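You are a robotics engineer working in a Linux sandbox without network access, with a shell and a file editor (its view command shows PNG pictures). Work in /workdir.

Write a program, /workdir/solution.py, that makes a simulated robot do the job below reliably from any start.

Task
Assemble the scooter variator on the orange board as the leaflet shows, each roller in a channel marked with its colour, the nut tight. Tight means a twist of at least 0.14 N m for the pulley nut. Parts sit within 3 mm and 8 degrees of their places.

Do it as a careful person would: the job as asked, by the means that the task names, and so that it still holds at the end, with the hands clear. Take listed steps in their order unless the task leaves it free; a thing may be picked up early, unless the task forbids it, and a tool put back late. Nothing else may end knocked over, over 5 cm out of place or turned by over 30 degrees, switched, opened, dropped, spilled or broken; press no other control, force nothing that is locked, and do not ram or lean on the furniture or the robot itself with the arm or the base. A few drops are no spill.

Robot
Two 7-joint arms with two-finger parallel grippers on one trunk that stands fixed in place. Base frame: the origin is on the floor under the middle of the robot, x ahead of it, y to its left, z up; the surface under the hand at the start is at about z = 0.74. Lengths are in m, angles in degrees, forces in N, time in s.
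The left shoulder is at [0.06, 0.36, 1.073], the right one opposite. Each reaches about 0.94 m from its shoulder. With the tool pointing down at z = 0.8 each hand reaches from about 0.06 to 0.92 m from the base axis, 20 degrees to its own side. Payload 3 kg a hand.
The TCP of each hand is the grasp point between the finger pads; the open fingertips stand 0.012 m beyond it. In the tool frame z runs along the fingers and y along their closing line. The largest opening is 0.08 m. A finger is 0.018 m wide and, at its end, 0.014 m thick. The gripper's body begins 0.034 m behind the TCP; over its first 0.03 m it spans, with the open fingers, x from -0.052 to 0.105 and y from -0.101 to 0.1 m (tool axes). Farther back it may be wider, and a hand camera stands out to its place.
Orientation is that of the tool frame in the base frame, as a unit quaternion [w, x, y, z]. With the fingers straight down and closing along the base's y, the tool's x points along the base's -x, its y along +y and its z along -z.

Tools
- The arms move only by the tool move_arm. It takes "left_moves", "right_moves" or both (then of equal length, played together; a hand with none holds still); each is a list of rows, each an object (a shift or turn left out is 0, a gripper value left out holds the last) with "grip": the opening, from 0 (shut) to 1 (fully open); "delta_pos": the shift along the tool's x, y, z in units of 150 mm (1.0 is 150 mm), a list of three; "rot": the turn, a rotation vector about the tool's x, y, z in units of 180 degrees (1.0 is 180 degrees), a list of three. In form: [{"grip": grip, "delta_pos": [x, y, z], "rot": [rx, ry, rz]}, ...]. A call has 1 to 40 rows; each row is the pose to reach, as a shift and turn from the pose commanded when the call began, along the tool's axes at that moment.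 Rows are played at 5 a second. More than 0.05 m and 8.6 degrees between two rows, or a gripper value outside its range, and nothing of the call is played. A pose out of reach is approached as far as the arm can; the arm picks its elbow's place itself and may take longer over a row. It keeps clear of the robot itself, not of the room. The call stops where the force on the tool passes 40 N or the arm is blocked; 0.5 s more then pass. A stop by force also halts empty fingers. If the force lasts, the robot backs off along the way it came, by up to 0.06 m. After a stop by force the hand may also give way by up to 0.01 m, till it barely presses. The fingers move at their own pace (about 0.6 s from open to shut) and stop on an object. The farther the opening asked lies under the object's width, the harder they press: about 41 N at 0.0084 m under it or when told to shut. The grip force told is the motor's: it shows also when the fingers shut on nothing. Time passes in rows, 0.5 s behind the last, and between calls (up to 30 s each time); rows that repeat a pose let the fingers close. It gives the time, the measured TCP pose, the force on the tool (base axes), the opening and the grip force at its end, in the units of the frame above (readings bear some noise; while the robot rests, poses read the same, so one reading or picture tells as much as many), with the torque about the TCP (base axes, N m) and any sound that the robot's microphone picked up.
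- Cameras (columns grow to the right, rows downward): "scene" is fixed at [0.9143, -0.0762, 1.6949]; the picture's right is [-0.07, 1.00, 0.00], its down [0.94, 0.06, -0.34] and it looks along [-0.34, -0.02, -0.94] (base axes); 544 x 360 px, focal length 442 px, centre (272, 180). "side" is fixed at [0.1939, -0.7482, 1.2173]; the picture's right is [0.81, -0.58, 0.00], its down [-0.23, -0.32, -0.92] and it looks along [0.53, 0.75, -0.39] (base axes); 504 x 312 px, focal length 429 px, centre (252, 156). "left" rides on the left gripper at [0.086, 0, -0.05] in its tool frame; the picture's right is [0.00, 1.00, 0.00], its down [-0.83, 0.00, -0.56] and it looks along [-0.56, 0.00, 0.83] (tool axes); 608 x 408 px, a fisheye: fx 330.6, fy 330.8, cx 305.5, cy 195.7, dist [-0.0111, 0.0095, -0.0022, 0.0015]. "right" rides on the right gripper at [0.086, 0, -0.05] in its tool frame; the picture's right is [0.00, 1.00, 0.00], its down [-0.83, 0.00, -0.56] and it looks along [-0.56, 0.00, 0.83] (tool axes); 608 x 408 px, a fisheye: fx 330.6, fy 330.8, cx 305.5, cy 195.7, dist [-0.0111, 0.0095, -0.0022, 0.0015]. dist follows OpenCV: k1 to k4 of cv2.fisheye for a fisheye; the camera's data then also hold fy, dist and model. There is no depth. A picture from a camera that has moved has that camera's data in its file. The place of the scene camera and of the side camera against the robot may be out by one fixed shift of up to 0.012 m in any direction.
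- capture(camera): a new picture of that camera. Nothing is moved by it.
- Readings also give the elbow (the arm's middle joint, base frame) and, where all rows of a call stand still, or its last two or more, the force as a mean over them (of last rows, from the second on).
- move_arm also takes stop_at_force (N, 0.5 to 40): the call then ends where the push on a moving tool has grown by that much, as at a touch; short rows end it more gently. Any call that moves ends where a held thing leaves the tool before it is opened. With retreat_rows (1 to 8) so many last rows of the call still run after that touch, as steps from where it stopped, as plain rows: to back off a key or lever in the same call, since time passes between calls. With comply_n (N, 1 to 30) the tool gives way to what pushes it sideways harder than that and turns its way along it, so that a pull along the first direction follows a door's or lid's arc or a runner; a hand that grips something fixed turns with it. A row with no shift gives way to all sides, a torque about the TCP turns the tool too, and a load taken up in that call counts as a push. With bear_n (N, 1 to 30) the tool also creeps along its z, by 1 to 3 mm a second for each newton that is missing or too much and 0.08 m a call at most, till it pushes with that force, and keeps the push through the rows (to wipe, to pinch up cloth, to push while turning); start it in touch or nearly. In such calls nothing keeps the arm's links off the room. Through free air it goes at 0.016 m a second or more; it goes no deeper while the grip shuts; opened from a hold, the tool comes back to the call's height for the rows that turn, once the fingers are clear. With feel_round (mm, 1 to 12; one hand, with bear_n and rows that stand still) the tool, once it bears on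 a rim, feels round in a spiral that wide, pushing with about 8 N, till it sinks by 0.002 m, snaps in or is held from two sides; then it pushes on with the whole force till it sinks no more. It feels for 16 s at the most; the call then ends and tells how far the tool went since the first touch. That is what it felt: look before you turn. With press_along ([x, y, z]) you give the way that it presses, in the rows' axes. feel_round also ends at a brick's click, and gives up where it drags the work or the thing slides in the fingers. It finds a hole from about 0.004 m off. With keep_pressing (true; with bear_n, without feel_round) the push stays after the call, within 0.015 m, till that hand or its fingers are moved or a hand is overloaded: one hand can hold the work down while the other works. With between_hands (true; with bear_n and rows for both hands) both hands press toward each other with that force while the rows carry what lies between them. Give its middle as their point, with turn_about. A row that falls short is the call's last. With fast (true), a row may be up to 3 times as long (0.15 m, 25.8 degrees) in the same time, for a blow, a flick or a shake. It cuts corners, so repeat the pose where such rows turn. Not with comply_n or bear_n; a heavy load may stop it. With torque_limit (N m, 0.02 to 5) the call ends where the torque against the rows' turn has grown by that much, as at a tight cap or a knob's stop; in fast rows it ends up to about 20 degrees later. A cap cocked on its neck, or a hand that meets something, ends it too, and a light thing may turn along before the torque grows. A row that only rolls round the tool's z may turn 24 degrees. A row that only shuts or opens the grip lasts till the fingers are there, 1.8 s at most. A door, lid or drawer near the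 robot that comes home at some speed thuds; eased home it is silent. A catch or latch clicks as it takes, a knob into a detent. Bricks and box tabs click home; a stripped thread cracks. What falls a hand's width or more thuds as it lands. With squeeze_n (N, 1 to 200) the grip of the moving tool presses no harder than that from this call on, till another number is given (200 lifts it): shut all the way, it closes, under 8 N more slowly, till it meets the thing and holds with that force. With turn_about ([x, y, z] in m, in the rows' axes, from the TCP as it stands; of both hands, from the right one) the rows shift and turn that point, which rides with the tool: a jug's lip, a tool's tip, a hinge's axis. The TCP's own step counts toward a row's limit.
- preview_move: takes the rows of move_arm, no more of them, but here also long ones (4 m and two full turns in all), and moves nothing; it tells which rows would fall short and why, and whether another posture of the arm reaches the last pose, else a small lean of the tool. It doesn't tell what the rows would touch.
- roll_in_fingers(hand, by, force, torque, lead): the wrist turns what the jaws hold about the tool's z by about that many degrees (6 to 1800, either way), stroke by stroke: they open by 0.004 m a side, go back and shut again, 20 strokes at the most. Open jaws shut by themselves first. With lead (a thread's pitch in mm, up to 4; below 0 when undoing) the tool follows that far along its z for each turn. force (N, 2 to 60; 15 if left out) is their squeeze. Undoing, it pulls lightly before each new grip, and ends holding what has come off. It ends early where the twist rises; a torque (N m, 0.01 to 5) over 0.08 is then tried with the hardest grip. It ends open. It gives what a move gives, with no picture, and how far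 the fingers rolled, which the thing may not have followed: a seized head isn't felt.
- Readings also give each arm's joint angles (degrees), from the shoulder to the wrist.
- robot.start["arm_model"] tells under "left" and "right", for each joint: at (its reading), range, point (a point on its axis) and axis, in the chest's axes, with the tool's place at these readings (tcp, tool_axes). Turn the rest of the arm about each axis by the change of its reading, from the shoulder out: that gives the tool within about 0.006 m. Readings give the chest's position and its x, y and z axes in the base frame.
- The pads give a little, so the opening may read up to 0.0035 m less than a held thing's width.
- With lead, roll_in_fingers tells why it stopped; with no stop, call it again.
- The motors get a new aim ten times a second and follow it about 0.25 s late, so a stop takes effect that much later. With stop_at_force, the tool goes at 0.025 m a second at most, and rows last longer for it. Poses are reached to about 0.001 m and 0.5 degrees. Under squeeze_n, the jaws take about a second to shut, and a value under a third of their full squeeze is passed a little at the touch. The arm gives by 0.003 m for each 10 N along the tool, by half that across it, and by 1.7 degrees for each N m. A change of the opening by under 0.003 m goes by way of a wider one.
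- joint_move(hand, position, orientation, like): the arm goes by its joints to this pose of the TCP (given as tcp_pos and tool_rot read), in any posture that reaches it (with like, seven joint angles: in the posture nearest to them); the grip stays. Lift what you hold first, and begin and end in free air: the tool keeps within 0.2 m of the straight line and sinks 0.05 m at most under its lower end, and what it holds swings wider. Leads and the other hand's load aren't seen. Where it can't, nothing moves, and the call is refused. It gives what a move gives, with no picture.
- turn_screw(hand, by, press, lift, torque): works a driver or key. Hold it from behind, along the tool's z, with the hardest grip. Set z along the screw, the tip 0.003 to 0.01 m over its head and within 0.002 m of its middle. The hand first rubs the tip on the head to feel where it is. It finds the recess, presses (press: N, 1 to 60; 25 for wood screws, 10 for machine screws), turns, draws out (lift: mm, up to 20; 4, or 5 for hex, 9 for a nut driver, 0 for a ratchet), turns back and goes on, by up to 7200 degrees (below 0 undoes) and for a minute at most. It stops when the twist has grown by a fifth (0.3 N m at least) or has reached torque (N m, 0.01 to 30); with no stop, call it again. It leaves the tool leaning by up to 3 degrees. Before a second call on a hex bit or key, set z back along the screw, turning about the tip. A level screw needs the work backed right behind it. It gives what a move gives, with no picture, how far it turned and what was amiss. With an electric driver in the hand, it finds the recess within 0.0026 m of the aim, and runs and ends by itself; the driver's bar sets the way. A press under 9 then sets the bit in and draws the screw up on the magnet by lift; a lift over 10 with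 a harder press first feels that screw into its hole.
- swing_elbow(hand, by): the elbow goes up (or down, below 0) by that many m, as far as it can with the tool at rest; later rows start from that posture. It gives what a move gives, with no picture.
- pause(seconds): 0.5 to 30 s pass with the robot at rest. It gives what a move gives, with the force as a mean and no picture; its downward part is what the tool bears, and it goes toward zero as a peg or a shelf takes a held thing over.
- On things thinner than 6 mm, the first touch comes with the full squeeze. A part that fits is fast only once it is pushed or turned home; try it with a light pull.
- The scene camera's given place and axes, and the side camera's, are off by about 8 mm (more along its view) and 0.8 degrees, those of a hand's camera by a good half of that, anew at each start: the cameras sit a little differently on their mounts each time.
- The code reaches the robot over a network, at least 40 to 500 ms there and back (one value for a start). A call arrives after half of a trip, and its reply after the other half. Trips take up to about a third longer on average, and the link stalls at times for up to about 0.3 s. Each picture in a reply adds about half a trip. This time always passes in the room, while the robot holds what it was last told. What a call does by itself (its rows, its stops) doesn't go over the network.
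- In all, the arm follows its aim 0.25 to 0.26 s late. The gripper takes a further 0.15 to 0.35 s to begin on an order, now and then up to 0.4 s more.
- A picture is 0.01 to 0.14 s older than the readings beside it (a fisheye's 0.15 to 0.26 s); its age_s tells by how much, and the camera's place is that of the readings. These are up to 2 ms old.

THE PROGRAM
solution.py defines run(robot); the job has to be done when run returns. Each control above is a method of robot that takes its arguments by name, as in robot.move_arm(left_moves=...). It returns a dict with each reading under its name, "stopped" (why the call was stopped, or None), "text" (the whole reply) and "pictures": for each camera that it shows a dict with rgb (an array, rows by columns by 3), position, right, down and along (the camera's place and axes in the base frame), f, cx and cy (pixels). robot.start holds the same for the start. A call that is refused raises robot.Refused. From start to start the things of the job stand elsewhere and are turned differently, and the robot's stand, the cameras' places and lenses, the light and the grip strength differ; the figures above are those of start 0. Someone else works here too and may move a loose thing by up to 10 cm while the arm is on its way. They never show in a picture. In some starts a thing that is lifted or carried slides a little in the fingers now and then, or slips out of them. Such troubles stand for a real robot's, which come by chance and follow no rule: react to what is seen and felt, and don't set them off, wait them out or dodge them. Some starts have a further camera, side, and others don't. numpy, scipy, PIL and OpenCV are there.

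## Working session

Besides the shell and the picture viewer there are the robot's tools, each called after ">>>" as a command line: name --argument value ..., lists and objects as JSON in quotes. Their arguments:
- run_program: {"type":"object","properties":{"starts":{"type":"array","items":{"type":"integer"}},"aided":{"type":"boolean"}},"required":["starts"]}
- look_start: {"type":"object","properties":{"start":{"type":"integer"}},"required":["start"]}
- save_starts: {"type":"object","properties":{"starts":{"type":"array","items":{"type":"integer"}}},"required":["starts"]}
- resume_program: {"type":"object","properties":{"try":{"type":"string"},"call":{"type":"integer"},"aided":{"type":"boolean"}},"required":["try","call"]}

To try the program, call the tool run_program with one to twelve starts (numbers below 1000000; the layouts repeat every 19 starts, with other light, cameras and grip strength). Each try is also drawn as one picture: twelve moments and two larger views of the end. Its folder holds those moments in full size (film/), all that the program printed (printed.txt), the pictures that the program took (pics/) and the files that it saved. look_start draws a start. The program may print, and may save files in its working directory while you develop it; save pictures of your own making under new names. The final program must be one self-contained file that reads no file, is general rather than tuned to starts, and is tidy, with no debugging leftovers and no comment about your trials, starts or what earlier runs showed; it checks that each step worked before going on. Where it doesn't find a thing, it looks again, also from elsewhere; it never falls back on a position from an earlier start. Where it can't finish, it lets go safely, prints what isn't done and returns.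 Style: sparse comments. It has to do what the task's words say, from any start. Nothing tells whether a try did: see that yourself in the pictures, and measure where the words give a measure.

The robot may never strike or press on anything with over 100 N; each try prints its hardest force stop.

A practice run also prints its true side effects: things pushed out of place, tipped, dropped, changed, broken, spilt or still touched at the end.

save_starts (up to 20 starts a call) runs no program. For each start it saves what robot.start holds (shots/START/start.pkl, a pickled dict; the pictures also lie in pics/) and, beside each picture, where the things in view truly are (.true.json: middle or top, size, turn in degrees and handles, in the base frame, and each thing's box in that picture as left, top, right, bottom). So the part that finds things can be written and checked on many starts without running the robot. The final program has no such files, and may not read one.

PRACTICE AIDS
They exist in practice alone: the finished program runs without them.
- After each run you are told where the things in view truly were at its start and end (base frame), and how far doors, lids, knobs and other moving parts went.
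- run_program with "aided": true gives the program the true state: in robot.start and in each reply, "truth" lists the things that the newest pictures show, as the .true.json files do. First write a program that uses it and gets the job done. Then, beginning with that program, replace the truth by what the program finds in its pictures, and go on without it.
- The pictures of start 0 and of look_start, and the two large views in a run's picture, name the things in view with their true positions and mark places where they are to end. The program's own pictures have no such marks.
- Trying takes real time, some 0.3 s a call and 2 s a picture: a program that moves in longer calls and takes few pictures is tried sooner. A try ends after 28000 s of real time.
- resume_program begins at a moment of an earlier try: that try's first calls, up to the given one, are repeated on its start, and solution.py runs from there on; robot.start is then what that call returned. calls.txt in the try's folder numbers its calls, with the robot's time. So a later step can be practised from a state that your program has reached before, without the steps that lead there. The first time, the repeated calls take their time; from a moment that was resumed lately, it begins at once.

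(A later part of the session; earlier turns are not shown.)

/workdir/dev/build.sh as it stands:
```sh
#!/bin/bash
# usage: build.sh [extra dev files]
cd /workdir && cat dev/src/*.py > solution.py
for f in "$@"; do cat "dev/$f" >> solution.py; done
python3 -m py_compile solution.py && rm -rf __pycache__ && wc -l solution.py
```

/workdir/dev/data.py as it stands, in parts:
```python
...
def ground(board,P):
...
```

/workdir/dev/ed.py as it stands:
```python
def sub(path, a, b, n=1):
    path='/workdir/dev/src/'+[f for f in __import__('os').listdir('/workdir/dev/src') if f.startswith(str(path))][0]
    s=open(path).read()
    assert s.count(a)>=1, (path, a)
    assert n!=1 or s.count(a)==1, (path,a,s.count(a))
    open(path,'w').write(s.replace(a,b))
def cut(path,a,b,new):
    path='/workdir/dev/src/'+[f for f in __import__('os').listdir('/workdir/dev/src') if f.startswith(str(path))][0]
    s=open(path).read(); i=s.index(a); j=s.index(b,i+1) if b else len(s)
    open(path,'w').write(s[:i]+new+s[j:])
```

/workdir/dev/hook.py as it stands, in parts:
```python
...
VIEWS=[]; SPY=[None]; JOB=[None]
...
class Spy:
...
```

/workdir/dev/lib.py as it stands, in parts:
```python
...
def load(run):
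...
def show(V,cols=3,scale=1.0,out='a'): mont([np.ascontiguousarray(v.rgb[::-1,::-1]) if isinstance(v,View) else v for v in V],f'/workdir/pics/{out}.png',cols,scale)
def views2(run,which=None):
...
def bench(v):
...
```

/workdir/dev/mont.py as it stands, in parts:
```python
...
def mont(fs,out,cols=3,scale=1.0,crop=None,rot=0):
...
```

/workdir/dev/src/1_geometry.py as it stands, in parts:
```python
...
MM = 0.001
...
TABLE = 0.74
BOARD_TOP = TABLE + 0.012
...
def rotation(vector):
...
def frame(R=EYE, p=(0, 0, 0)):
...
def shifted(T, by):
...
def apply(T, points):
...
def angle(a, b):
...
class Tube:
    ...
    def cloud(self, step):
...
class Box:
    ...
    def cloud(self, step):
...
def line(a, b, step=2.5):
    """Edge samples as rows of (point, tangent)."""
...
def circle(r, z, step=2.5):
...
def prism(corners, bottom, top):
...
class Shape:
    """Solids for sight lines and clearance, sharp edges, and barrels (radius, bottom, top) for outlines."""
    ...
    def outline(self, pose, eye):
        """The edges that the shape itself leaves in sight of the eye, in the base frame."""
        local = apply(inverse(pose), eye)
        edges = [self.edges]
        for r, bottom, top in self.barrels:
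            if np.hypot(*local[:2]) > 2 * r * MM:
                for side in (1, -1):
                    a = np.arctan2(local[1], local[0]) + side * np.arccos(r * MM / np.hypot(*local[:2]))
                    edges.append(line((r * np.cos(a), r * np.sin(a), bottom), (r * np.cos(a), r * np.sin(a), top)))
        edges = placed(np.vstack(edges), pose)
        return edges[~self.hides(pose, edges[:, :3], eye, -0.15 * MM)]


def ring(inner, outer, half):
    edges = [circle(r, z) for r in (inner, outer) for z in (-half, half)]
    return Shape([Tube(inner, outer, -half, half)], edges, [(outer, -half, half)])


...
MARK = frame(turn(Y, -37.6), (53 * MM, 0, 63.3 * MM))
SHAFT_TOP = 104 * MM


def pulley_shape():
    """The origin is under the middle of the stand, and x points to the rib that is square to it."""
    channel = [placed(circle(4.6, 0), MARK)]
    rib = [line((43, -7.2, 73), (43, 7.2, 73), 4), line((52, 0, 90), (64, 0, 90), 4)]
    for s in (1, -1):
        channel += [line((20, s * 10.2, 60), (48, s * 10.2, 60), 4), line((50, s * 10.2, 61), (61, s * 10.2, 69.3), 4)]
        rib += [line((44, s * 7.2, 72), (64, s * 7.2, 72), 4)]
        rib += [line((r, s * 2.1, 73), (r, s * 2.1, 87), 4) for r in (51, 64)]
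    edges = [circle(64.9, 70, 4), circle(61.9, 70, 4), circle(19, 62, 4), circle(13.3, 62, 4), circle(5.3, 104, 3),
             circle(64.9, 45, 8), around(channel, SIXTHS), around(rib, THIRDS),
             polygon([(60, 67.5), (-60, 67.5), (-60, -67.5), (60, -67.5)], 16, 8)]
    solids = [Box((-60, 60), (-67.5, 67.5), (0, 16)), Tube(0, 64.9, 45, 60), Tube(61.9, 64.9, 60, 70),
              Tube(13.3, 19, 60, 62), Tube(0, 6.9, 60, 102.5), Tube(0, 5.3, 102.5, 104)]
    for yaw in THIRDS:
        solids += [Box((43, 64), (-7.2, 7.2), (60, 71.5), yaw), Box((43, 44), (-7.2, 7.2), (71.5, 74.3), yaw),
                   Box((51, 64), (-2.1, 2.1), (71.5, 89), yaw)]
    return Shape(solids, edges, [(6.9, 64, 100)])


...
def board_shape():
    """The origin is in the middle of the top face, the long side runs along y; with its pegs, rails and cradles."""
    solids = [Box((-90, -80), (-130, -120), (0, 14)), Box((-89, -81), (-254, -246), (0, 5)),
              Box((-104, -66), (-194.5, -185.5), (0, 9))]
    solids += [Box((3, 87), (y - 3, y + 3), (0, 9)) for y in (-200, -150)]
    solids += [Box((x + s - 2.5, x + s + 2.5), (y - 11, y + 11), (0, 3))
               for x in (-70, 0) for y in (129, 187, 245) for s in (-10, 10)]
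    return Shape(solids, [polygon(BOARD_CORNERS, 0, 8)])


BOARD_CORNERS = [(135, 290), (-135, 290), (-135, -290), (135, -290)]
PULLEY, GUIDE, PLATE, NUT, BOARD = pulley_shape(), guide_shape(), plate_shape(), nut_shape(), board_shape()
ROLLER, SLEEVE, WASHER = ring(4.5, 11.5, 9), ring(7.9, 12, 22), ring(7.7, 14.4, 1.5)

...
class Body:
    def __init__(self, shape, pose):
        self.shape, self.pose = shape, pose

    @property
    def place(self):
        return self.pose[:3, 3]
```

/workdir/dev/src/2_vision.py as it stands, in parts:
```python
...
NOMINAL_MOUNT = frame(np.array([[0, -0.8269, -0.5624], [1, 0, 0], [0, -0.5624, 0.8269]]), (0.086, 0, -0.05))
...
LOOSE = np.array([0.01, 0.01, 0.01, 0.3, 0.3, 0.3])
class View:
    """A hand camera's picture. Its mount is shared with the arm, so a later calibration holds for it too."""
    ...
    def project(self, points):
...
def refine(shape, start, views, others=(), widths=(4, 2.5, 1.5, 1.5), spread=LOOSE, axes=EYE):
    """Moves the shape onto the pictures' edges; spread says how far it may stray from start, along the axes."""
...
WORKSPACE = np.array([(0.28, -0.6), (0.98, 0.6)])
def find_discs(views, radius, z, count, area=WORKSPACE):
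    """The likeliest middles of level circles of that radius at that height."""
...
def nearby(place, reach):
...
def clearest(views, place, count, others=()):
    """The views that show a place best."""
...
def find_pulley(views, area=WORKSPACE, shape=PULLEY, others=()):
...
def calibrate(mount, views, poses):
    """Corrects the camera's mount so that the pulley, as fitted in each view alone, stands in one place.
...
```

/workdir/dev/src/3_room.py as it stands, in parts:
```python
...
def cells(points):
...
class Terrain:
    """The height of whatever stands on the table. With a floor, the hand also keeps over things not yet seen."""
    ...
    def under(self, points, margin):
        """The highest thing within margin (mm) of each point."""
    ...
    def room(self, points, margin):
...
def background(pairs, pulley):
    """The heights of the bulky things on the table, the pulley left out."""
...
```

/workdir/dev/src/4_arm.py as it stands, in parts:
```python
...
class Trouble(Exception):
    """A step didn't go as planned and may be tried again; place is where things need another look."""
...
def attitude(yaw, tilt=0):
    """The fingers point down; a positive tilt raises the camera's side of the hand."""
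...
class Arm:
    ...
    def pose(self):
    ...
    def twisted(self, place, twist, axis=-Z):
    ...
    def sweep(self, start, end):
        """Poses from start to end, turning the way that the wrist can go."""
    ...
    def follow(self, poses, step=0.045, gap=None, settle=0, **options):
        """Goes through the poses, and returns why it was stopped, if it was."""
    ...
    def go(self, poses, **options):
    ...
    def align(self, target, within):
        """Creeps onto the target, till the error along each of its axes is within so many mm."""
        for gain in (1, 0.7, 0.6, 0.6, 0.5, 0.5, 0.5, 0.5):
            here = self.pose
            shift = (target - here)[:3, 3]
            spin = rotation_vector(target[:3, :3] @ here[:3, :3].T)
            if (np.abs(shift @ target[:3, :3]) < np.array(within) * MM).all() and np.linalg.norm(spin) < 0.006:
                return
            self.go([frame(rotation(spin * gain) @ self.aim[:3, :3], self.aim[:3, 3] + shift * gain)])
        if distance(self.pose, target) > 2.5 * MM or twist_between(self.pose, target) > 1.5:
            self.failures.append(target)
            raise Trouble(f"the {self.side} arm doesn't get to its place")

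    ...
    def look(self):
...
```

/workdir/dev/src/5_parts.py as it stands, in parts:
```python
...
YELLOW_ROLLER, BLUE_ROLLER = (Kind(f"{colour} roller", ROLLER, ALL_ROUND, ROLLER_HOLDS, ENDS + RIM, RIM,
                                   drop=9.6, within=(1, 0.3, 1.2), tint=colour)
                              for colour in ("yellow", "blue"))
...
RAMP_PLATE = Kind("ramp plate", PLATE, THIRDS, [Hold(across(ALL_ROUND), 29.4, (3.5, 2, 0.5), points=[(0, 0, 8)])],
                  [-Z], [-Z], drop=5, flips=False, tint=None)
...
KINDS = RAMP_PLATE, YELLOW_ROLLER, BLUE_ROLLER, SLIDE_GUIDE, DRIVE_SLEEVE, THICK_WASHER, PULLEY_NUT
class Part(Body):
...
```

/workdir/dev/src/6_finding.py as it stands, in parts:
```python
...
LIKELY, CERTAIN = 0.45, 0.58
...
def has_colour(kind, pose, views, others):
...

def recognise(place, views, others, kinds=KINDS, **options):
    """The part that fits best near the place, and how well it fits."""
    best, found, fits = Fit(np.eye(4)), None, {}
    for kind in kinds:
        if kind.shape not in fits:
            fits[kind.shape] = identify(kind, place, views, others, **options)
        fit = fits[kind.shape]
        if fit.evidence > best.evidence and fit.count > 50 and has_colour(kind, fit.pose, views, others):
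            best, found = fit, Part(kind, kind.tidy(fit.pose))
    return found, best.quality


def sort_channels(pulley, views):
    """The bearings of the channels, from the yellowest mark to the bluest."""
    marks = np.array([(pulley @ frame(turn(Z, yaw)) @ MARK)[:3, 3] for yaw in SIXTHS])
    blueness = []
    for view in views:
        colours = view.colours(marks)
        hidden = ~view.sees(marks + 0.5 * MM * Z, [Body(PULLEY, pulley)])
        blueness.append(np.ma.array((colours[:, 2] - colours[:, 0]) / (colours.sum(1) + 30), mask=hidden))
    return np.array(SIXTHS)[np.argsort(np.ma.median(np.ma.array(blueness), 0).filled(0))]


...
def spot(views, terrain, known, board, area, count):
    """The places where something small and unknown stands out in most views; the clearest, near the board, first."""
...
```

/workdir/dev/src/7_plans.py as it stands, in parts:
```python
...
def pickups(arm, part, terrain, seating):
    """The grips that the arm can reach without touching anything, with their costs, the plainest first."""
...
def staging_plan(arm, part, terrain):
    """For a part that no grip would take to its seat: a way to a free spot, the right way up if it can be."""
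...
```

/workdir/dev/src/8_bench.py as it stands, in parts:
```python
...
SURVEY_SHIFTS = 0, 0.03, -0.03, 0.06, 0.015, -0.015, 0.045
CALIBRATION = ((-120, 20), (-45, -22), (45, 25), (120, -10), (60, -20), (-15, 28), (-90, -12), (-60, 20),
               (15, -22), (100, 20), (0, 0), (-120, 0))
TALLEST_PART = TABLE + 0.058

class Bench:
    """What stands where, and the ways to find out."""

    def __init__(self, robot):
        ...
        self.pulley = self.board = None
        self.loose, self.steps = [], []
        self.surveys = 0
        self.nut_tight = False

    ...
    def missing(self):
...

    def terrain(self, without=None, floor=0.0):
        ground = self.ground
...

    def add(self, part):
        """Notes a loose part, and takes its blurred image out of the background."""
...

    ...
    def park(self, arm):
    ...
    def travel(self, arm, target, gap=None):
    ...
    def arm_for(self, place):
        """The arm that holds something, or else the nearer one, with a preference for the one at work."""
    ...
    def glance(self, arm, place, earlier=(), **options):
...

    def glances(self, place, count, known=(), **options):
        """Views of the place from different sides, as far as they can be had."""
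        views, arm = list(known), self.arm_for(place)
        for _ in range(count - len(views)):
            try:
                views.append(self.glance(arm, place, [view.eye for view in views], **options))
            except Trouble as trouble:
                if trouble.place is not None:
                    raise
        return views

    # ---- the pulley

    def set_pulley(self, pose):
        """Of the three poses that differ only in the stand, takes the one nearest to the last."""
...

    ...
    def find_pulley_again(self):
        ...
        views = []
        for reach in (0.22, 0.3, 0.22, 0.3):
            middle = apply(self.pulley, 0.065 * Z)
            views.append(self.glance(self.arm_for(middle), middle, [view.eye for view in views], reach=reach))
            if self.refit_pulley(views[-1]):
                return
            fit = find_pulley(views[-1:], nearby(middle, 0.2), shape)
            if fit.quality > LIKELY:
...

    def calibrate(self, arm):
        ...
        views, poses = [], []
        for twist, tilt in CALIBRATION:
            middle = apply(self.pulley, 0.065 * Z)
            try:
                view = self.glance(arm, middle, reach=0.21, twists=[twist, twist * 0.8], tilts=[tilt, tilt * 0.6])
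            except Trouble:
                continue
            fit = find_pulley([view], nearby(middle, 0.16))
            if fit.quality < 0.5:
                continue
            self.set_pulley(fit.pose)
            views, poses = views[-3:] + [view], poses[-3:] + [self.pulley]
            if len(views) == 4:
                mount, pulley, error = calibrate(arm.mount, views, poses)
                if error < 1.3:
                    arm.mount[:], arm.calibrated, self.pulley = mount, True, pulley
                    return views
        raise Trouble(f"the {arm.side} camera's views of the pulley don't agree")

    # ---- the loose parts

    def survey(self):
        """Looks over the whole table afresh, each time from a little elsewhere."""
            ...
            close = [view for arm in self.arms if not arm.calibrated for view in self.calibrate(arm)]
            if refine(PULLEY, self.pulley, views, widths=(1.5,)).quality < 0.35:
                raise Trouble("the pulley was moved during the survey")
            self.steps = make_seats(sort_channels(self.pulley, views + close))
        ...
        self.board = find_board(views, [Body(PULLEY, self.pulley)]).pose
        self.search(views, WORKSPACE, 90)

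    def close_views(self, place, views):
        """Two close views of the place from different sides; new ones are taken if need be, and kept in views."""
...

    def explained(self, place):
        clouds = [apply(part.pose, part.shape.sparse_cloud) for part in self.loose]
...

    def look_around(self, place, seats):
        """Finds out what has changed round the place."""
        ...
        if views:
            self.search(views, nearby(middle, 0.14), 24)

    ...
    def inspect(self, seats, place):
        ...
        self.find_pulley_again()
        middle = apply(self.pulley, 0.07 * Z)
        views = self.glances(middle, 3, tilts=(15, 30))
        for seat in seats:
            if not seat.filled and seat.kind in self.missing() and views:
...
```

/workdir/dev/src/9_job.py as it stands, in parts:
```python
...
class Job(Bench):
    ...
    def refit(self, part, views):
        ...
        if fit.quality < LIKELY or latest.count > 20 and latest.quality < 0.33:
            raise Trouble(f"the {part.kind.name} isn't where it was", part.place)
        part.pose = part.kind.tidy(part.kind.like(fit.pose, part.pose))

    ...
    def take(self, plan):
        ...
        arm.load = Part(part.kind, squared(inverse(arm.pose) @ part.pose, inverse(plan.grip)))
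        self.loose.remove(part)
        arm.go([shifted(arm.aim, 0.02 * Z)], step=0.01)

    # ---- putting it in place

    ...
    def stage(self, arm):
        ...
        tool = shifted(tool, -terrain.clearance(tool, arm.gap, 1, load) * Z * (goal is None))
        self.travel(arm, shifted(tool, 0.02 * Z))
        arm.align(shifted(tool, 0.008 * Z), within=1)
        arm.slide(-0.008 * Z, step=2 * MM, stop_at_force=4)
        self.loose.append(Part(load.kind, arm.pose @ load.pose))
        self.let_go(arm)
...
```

```bash
cd /workdir/dev && python3 - <<'EOF'
from ed import *
# shapes
sub(1,'''def ring(inner, outer, half):
    edges = [circle(r, z) for r in (inner, outer) for z in (-half, half)]
''','''def ring(*radii, half):
    inner, outer = radii[0], radii[-1]
    edges = [circle(r, z) for r in radii for z in (-half, half)]
''')
sub(1,'ring(4.5, 11.5, 9), ring(7.9, 12, 22), ring(7.7, 14.4, 1.5)','ring(3.7, 8.2, 11.5, half=9), ring(7.9, 12, half=22), ring(7.7, 14.4, half=1.5)')
sub(1,'''                    edges.append(line((r * np.cos(a), r * np.sin(a), bottom), (r * np.cos(a), r * np.sin(a), top)))
''','''                    x, y = r * np.cos(a), r * np.sin(a)
                    edges.append(line((x, y, bottom), (x, y, top), max(2.5, (top - bottom) / 10)))
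''')
sub(1,'''    solids = [Box((-60, 60), (-67.5, 67.5), (0, 16)), Tube(0, 64.9, 45, 60), Tube(61.9, 64.9, 60, 70),
              Tube(13.3, 19, 60, 62), Tube(0, 6.9, 60, 102.5), Tube(0, 5.3, 102.5, 104)]
''','''    solids = STAND.solids + [Tube(0, 64.9, 45, 60), Tube(61.9, 64.9, 60, 70), Tube(13.3, 19, 60, 62),
                             Tube(0, 6.9, 60, 102.5), Tube(0, 5.3, 102.5, 104)]
''')
sub(1,'''SHAFT_TOP = 104 * MM
''','''SHAFT_TOP = 104 * MM
STAND = Shape([Box((-60, 60), (-67.5, 67.5), (0, 16))])
''')
sub(1,'''    solids += [Box((x + s - 2.5, x + s + 2.5), (y - 11, y + 11), (0, 3))
               for x in (-70, 0) for y in (129, 187, 245) for s in (-10, 10)]
''','''    solids += [Box((x + s - 2.5, x + s + 2.5), (y - 11, y + 11), (0, 3)) for x, y in CRADLES for s in (-10, 10)]
''')
sub(1,'''PULLEY, GUIDE, PLATE''','''CRADLES = list(product((-70, 0), (129, 187, 245)))
HOLDERS = np.array([(x, y, 3) for x, y in CRADLES + [(-85, -190)]]) * MM
PULLEY, GUIDE, PLATE''')
# finding
sub(6,'''def recognise(place, views, others, kinds=KINDS, **options):
    """The part that fits best near the place, and how well it fits."""
''','''def rests_on(support, shape, pose):
    core = apply(pose, shape.sparse_cloud * 0.75)
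    sunk = np.mean(core[:, 2] < support.under(core, 1) - 3 * MM)
    return sunk < 0.1 and support.room(apply(pose, shape.sparse_cloud), 3) < 5 * MM


def recognise(place, views, others, kinds, support=None, **options):
    """The part that fits best near the place, and how well it fits."""
''')
sub(6,'''    for kind in kinds:
        if kind.shape not in fits:''','''    for kind in kinds if views else ():
        if kind.shape not in fits:''')
sub(6,'''        if fit.evidence > best.evidence and fit.count > 50 and has_colour(kind, fit.pose, views, others):
''','''        if (fit.evidence > best.evidence and fit.count > 50 and has_colour(kind, fit.pose, views, others)
                and (support is None or rests_on(support, kind.shape, fit.pose))):
''')
sub(6,'''def sort_channels(''','''def covers(parts, place):
    clouds = [apply(part.pose, part.shape.sparse_cloud) for part in parts]
    return any(np.linalg.norm(cloud[:, :2] - place[:2], axis=1).min() < 7 * MM for cloud in clouds)


def sort_channels(''')
# bench
cut(8,'    def terrain(self','    def add(','''    def with_board(self, ground):
        if self.board is None:
            return ground
        rows, columns = cells(apply(self.board, np.c_[BOARD_CORNERS, np.zeros(4)] * MM))
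        outline = np.c_[columns, rows].astype(np.int32)
        return np.maximum(ground, cv2.fillConvexPoly(np.zeros_like(ground), outline, BOARD_TOP))

    def terrain(self, without=None, floor=0.0):
        return Terrain(self.with_board(self.ground), self.bodies(without), floor)

    def support(self):
        """What a loose part may lie on."""
        bodies = [Body(STAND, self.pulley), Body(BOARD, self.board)] + self.loose
        return Terrain(self.with_board(np.full_like(self.ground, TABLE)), bodies)

''')
sub(8,'''        self.loose, self.steps = [], []
''','''        self.loose, self.steps, self.phantoms = [], [], []
''')
sub(8,'''    def set_pulley(self''','''    @property
    def hub(self):
        return apply(self.pulley, 0.085 * Z)

    def set_pulley(self''')
sub(8,'''            middle = apply(self.pulley, 0.065 * Z)
            views.append(self.glance(self.arm_for(middle), middle, [view.eye for view in views], reach=reach))
''','''            views.append(self.glance(self.arm_for(self.hub), self.hub, [view.eye for view in views], reach=reach))
''')
sub(8,"nearby(middle, 0.2), shape)","nearby(self.hub, 0.2), shape)")
sub(8,"for reach in (0.22, 0.3, 0.22, 0.3):","for reach in (0.2, 0.28, 0.2, 0.28):")
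cut(8,'''        for twist, tilt in CALIBRATION:''','''    # ---- the loose parts''','''        for twist, tilt in CALIBRATION:
            try:
                view = self.glance(arm, self.hub, reach=0.19, twists=[twist, twist * 0.8], tilts=[tilt, tilt * 0.6])
            except Trouble:
                continue
            fit = find_pulley([view], nearby(self.hub, 0.16))
            if fit.quality < 0.55:
                continue
            self.set_pulley(fit.pose)
            views, poses = views + [view], poses + [self.pulley]
            while len(views) >= 4:
                mount, pulley, error, doubt = calibrate(arm.mount, views, poses)
                if error < 1.3 and doubt < 0.8 * MM:
                    arm.mount[:], arm.calibrated, self.pulley = mount, True, pulley
                    return views
                if error < 1.3:
                    break
                views, poses = views[1:], poses[1:]
        raise Trouble(f"the {arm.side} camera's views of the pulley don't agree")

''')
sub(8,'''CALIBRATION = ((-120, 20), (-45, -22), (45, 25), (120, -10), (60, -20), (-15, 28), (-90, -12), (-60, 20),
               (15, -22), (100, 20), (0, 0), (-120, 0))''','''# The wrist's twist and the hand's tilt.
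CALIBRATION = ((-120, 20), (-45, -22), (45, 25), (120, -10), (100, 20), (15, -22), (-60, 22), (-105, -12),
               (-15, 28), (60, -20), (120, 8), (0, 0), (-120, 0), (-45, -22), (45, 25))''')
sub(8,"quality < 0.35:\n                raise Trouble(\"the pulley was moved","quality < 0.3:\n                raise Trouble(\"the pulley was moved")
sub(8,"        self.search(views, WORKSPACE, 90)\n","        self.search(views, WORKSPACE, 45)\n")
cut(8,'    def explained(self','    def look_around(','''    def still_there(self, part, views):
        others = self.bodies(without=part)
        views = [view for view in clearest(views, part.place, 2, others) if np.linalg.norm(view.eye - part.place) < 0.4]
        fit = refine(part.shape, part.pose, views, others, widths=(2.5, 1.5), spread=LOOSE / 10)
        return fit.count < 40 or fit.quality > LIKELY

    def leads(self, views, area, count):
        """Places in the area that may hold a part, each with how well one fits there in these views."""
        others, support = self.bodies(), self.support()
        places = [*apply(self.board, HOLDERS), *spot(views, self.terrain(), [Body(PULLEY, self.pulley)], self.board, area, count)]
        places = [(place, KINDS[1:]) for place in places if ((area[0] < place[:2]) & (place[:2] < area[1])).all()]
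        if RAMP_PLATE in self.missing():
            places[:0] = [(place, [RAMP_PLATE]) for place in find_discs(views, 58.5 * MM, BOARD_TOP + 3 * MM, 3, area)]
        leads, likely = [], list(self.loose)
        for place, kinds in places:
            if not covers(likely, place):
                part, quality = recognise(place, clearest(views, place, 2, others), others, kinds, support)
                leads.append(Lead(part.place if quality > LIKELY else place, kinds, max(quality, 0.36)))
                likely += [part] * bool(quality > CERTAIN)
        return leads

    def search(self, views, area, count):
        """Looks closely at whatever stands out in the area, the likeliest first, till no part is missing."""
        self.loose = [part for part in self.loose if self.still_there(part, views)]
        leads = self.leads(views, area, count) if self.missing() else []
        for _ in range(count):
            leads = [lead for lead in leads if not covers(self.loose, lead.place)]
            if not leads or not self.missing():
                break
            lead = max(leads, key=lambda lead: (min(lead.promise, 0.55), -lead.place[1]))
            close = self.close_views(lead.place, views, fresh=lead.looks > 0)
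            options = lead.place, close, self.bodies()
            part, quality = recognise(*options, lead.kinds, self.support())
            if lead.looks and quality < CERTAIN:
                tilted = recognise(*options, [kind for kind in lead.kinds if kind in self.missing()], self.support(), tilted=True)
                part, quality = max((part, quality), tilted, key=lambda guess: guess[1])
            trusted = lead.looks and part and part.kind in self.missing() and not covers(self.phantoms, part.place)
            if quality > (0.5 if trusted else CERTAIN):
                self.add(part)
            lead.promise, lead.looks = (max(quality, 0.3) + min(lead.promise, CERTAIN)) / 2 - 0.02, lead.looks + 1
            if lead.looks == 2:
                leads.remove(lead)

''')
cut(8,'    def close_views(self','    def still_there','''    def close_views(self, place, views, fresh):
        """Two close views of the place from different sides; new ones are taken if need be, and kept in views."""
        near = [view for view in clearest(views, place, 8, self.bodies()) if np.linalg.norm(view.eye - place) < 0.225]
        known = near[:1] + [view for view in near[1:] if angle(view.eye - place, near[0].eye - place) > 25][:1]
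        taken = self.glances(place, 2 if fresh else 2 - len(known), known)
        views += taken
        return (known + taken)[-2:] if len(known + taken) > 1 else clearest(views, place, 2, self.bodies())

''')
cut(8,'    def glances(self','    # ---- the pulley','''    def glances(self, place, count, known=(), **options):
        """So many new views of the place from different sides, as far as they can be had."""
        views, arm = [], self.arm_for(place)
        for _ in range(count):
            try:
                views.append(self.glance(arm, place, [view.eye for view in [*known, *views]], **options))
            except Trouble as trouble:
                if trouble.place is not None:
                    raise
        return views

''')
sub(8,'''class Bench:''','''class Lead:
    """A place that may hold a part of one of those kinds."""

    def __init__(self, place, kinds, promise):
        self.place, self.kinds, self.promise, self.looks = place, kinds, promise, 0


class Bench:''')
sub(8,'''        middle = apply(self.pulley, 0.07 * Z)
        views = self.glances(middle, 3, tilts=(15, 30))
''','''        middle = self.hub
        views = self.glances(middle, 3, tilts=(15, 30))
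''')
sub(8,"self.search(views, nearby(middle, 0.14), 24)","self.search(views, nearby(middle, 0.14), 10)")
sub(9,'''            raise Trouble(f"the {part.kind.name} isn't where it was", part.place)
''','''            self.loose.remove(part)
            self.phantoms.append(part)
            raise Trouble(f"the {part.kind.name} isn't where it was", part.place)
''')
sub(4,'''            self.go([frame(rotation(spin * gain) @ self.aim[:3, :3], self.aim[:3, 3] + shift * gain)])
''','''            self.go([frame(rotation(spin * gain) @ self.aim[:3, :3], self.aim[:3, 3] + shift * gain)], stop_at_force=8)
''')
cut(9,'''        self.travel(arm, shifted(tool, 0.02 * Z))''','''        self.loose.append(Part(load''','''        self.travel(arm, shifted(tool, 0.04 * Z))
        arm.follow([tool], step=5 * MM, stop_at_force=4)
        if arm.pose[2, 3] > tool[2, 3] + 4 * MM:
            low, high = cells(place - 0.03), cells(place + 0.03)
            self.ground[low[0]:high[0], low[1]:high[1]] = place[2] + (arm.pose - tool)[2, 3]
            raise Trouble(f"something lies where the {load.kind.name} was to be put down")
''')
EOF
cat > u10.py <<'EOF'
from lib import *
V=views2('017_start9',list(range(14))+[104]); C=pickle.load(open('cal017.pkl','rb'))['017_start9']
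b=bench(V[104]); b.pulley=V[104].d['pulley']
pairs=[V[2:4][::-1],V[4:6][::-1],V[9:11],V[11:13]]
b.ground=background(pairs,b.pulley)
L=b.loose; b.loose=[]
for p in L: b.add(p)
class R: start=pickle.load(open('/workdir/shots/9/start.pkl','rb'))
b.arms=[Arm(R,s) for s in('left','right')]
T=b.terrain(); im=np.clip((T.heights-TABLE)*2500,0,255).astype(np.uint8); cv2.imwrite('/workdir/pics/a.png',cv2.applyColorMap(im[::-1,::-1],cv2.COLORMAP_TURBO)[150:950,100:1500])
for p in b.loose: print(p.kind.name,p.place*1000)
part=[p for p in b.loose if p.kind is YELLOW_ROLLER][0]; T=b.terrain(without=part)
for arm in b.arms:
    for seating in (True,False):
        P=list(islice(pickups(arm,part,T,seating),400)); print(arm.side,seating,len(P),[(round(c,1),round(w*1000)) for c,_,g,w,_ in P[:5]])
    print(staging_plan(arm,part,T))
EOF
python3 u10.py
```

```text
ramp plate [738.82 -87.57 749.96]
washer [ 595.38 -195.07  760.41]
drive sleeve [ 513.94 -280.42  750.6 ]
slide guide [790.06 239.92 756.3 ]
nut [ 666.5  -350.5   743.36]
nut [812.09 583.52 772.48]
blue roller [680.48 182.24 760.26]
blue roller [680.93 124.72 761.  ]
yellow roller [610.6  124.65 761.  ]
blue roller [679.9  240.15 759.99]
slide guide [492.19  76.72 752.34]
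slide guide [728.79 192.14 756.53]
left True 0 []
left False 0 []
None
right True 0 []
right False 0 []
None
```

View /workdir/pics/a.png

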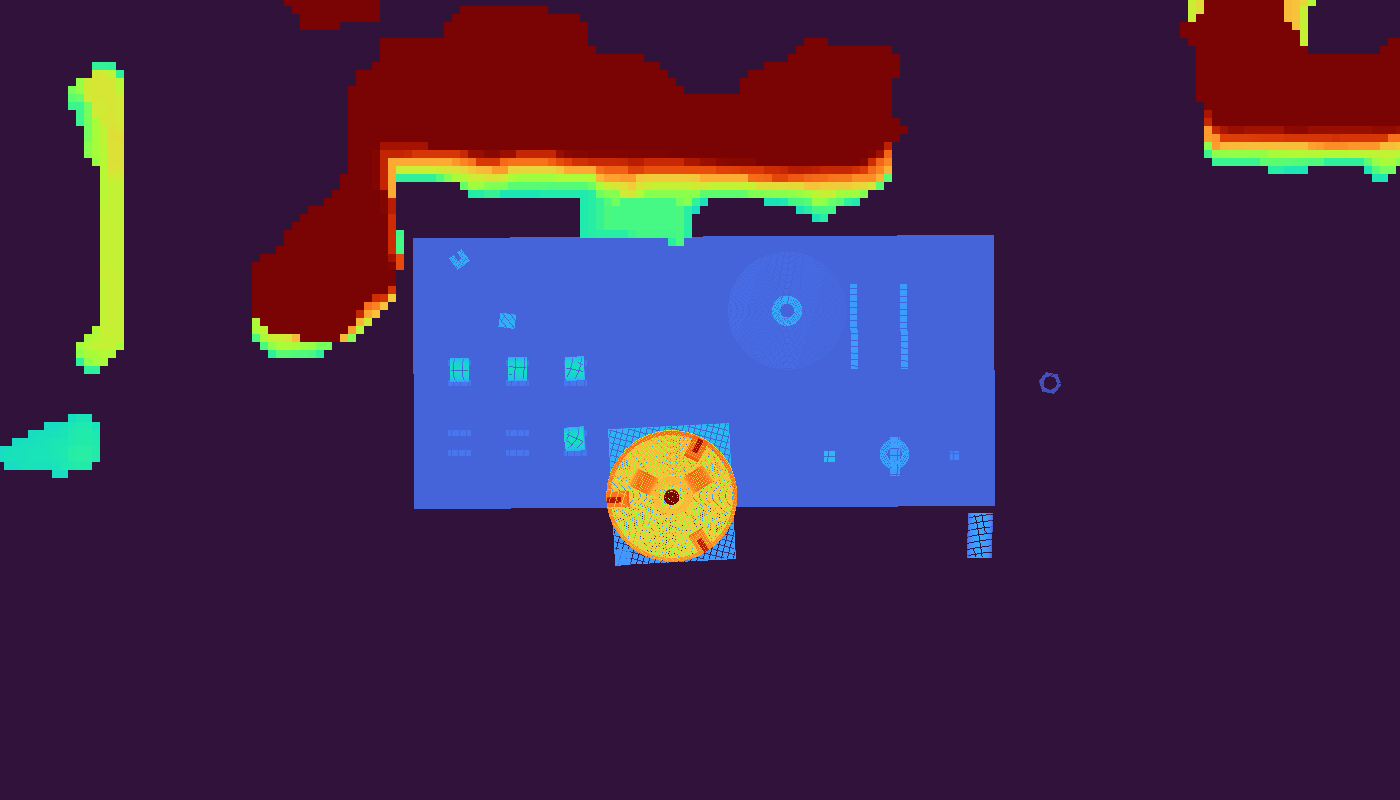

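```bash
cd /workdir/dev && python3 -c "
import pickle
s=pickle.load(open('/workdir/shots/9/start.pkl','rb')); print({k:v for k,v in s['arm_model']['left'].items() if k in('at','range')}); print([l for l in s['text'].split('\n') if 'allow' in l])"
cat > run3.py <<'EOF'


def run(robot):
    robot=Spy(robot); job=Job(robot); L,R=job.arms
    job.park(L)
    # right hand held horizontally in front, left camera looks at it
    for tw in (-90,0,90,135):
        T=R.twisted(np.array([.5,-.06,1.02]),tw); R.follow(R.sweep(R.aim,T),gap=0.03)
        for eye,tilt in (((.5,.20,.93),-50),):
            Rm=attitude(-90,tilt); P=frame(Rm,np.array(eye)+(0,.03,.1)-Rm@L.mount[:3,3])
            print(L.follow(L.sweep(L.aim,P),gap=0.08)); L.look()
        robot.capture(camera='side')
    pickle.dump(VIEWS,open('views.pkl','wb'))
    pickle.dump(R.pose,open('r.pkl','wb'))
EOF
./build.sh hook.py run3.py; ls ../runs/017_start9/film; python3 -c "
from lib import *
mont([cv2.imread(f)[...,::-1] for f in sorted(glob.glob('/workdir/shots/[0-2]/pics/000_side.png'))],'/workdir/pics/a.png',3,1.2)"
```

```text
{'at': [2.7, -4.45, 0.63, 119.4, 0.05, 65.04, 3.3], 'range': [[-164.0, 164.0], [-99.0, 99.0], [-164.0, 164.0], [6.0, 174.0], [-164.0, 164.0], [-33.0, 179.0], [-209.0, 119.0]]}
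[]
1985 solution.py
00_0s.png
01_53s.png
02_105s.png
03_210s.png
04_343s.png
05_490s.png
06_754s.png
07_1006s.png
08_1261s.png
09_1559s.png
10_1834s.png
11_2248s.png
```

>>> run_program --starts '[0]' --aided true

```text
start 0: the program ran to its end; ended at 31 s after 21 calls; force stops 0; side effects: none; picture: runs/018_start0/film.png
truly, at the start (base frame, m): variator pulley middle [0.751, -0.102, 0.804], turned -102.0 degrees; yellow roller middle [0.66, 0.14, 0.763], turned 180.0 degrees; blue roller middle [0.73, 0.14, 0.763], turned 180.0 degrees; yellow roller middle [0.66, 0.082, 0.763], turned 180.0 degrees; blue roller middle [0.73, 0.082, 0.763], turned 180.0 degrees; yellow roller middle [0.66, 0.024, 0.763], turned 180.0 degrees; blue roller middle [0.73, 0.024, 0.763], turned 180.0 degrees; slide guide middle [0.613, -0.044, 0.759], turned 159.0 degrees; slide guide middle [0.857, -0.161, 0.759], turned 127.0 degrees; slide guide middle [0.602, 0.034, 0.759], turned -131.0 degrees; drive sleeve middle [0.672, -0.388, 0.774], turned -177.0 degrees; ramp plate middle [0.472, -0.131, 0.746], turned -161.0 degrees; thick washer middle [0.645, -0.295, 0.762], turned -90.0 degrees; pulley nut middle [0.783, -0.367, 0.757], turned 146.0 degrees; orange t-shirt middle [0.858, 0.297, 0.784]
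truly, at the end (base frame, m): variator pulley middle [0.751, -0.102, 0.804], turned -102.0 degrees; yellow roller middle [0.66, 0.14, 0.763], turned 180.0 degrees; blue roller middle [0.73, 0.14, 0.763], turned 180.0 degrees; yellow roller middle [0.66, 0.082, 0.763], turned 180.0 degrees; blue roller middle [0.73, 0.082, 0.763], turned 180.0 degrees; yellow roller middle [0.66, 0.024, 0.763], turned 180.0 degrees; blue roller middle [0.73, 0.024, 0.763], turned 180.0 degrees; slide guide middle [0.613, -0.044, 0.759], turned 159.0 degrees; slide guide middle [0.857, -0.161, 0.759], turned 127.0 degrees; slide guide middle [0.602, 0.034, 0.759], turned -131.0 degrees; drive sleeve middle [0.672, -0.388, 0.774], turned -177.0 degrees; ramp plate middle [0.472, -0.131, 0.746], turned -161.0 degrees; thick washer middle [0.645, -0.295, 0.762], turned -90.0 degrees; pulley nut middle [0.783, -0.367, 0.757], turned 146.0 degrees; orange job board middle [0.73, -0.105, 0.753], turned -90.0 degrees
None
None
None
None
```

```bash
cd /workdir/dev && python3 -c "
from lib import *
F=sorted(f for f in glob.glob('/workdir/runs/018_start0/pics/*.png') if '/000' not in f)
mont([np.ascontiguousarray(cv2.imread(f)[::-1,::-1,::-1]) for f in F if 'left' in f]+[cv2.resize(cv2.imread(f)[:220,100:428,::-1],(608,408)) for f in F if 'side' in f][:2],'/workdir/pics/a.png',3,1)"
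```

```text
(no output)
```

View /workdir/pics/a.png

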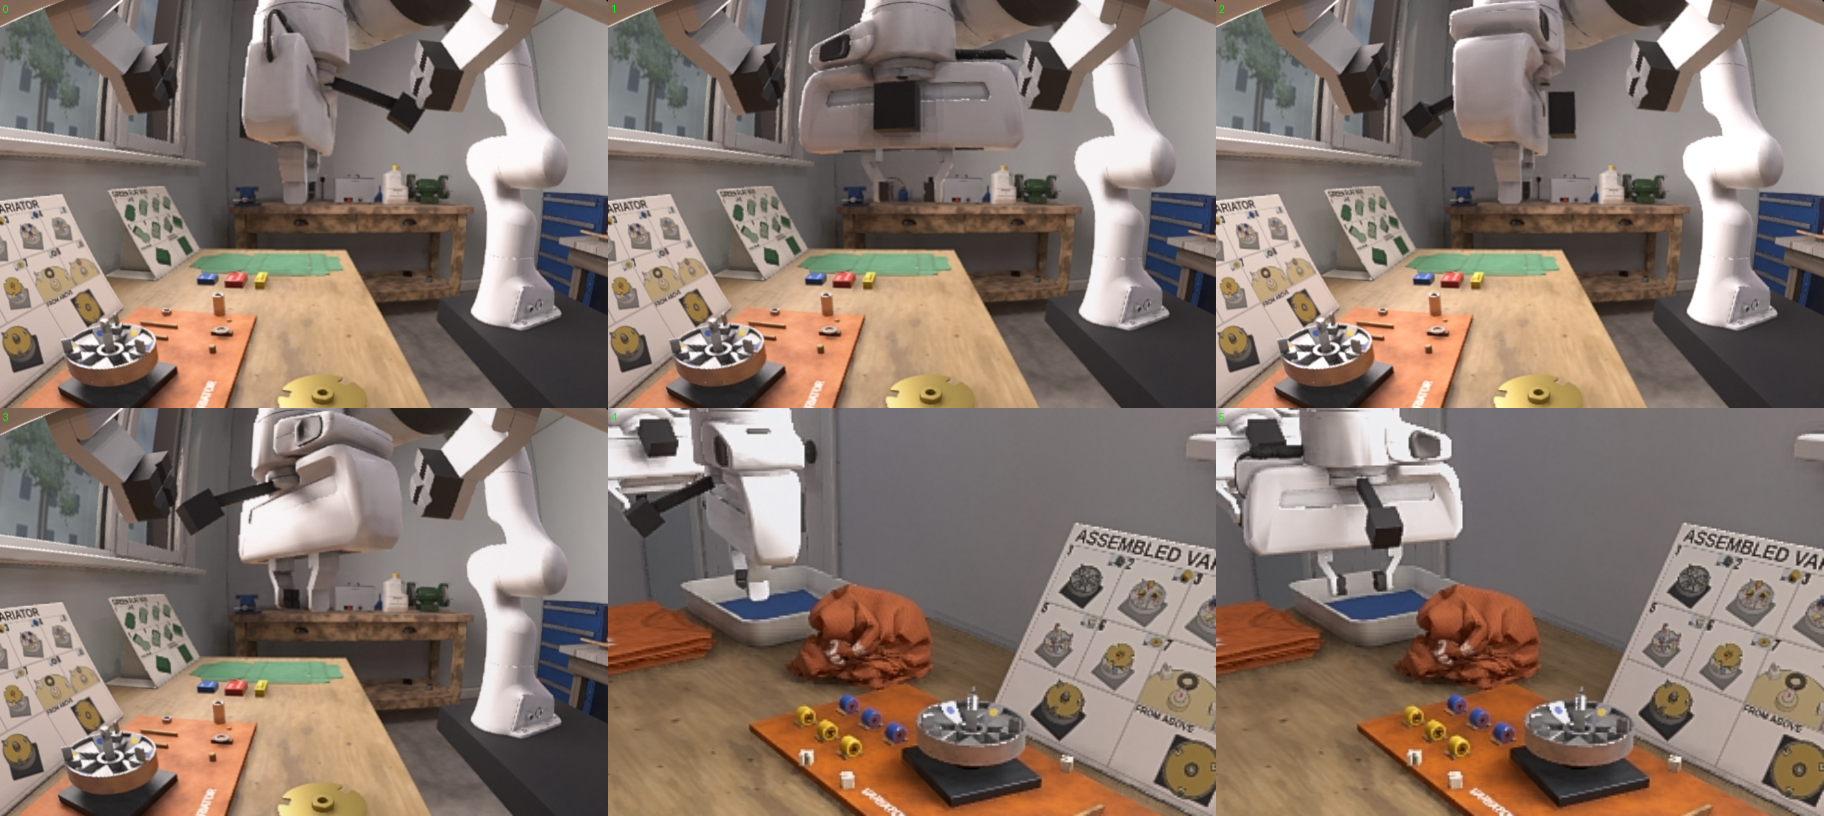

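```bash
cd /workdir/dev && cat > u11.py <<'EOF'
from lib import *
D=pickle.load(open('../runs/018_start0/views.pkl','rb')); F=sorted(f for f in glob.glob('/workdir/runs/018_start0/pics/*left.png') if '/000' not in f)
class R0: start=pickle.load(open('/workdir/shots/0/start.pkl','rb'))
R=Arm(R0,'right'); M=NOMINAL_MOUNT@frame(rotation(np.radians([0,.5,.1])),np.array([-4.1,-1.8,.3])*MM)
boxes=[((-21,21),(-101,101),(-45,-34)),((-32,32),(-103,103),(-112,-45)),((-52,-32),(-18,18),(-88,-46)),((68,105),(-15,15),(-72,-36)),((32,80),(-8,8),(-105,-60))]
ims=[]
for d,f,tw in zip(D,F,(-90,0,90,135)):
    v=View(dict(rgb=cv2.imread(f)[...,::-1],f=d['f'][0],fy=d['f'][1],cx=d['c'][0],cy=d['c'][1],dist=d['dist']),d['tool'],.08,M)
    T=R.twisted(np.array([.5,-.06,1.02]),tw); s=3; im=cv2.resize(v.rgb,None,fx=s,fy=s,interpolation=cv2.INTER_CUBIC)
    for (xs,ys,zs),col in zip(boxes,[(0,255,0),(0,160,255),(255,0,0),(255,255,0),(255,0,255)]):
        e=prism([(xs[0],ys[0]),(xs[1],ys[0]),(xs[1],ys[1]),(xs[0],ys[1])],*zs)
        for u in v.project(apply(T,e[:,:3])): cv2.circle(im,tuple(np.round((u+.5)*s-.5).astype(int).tolist()),1,col,-1)
    ims.append(np.ascontiguousarray(im[::-1,::-1][:680,470:1330]))
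show(ims,2)
EOF
python3 u11.py
```

```text
(no output)
```

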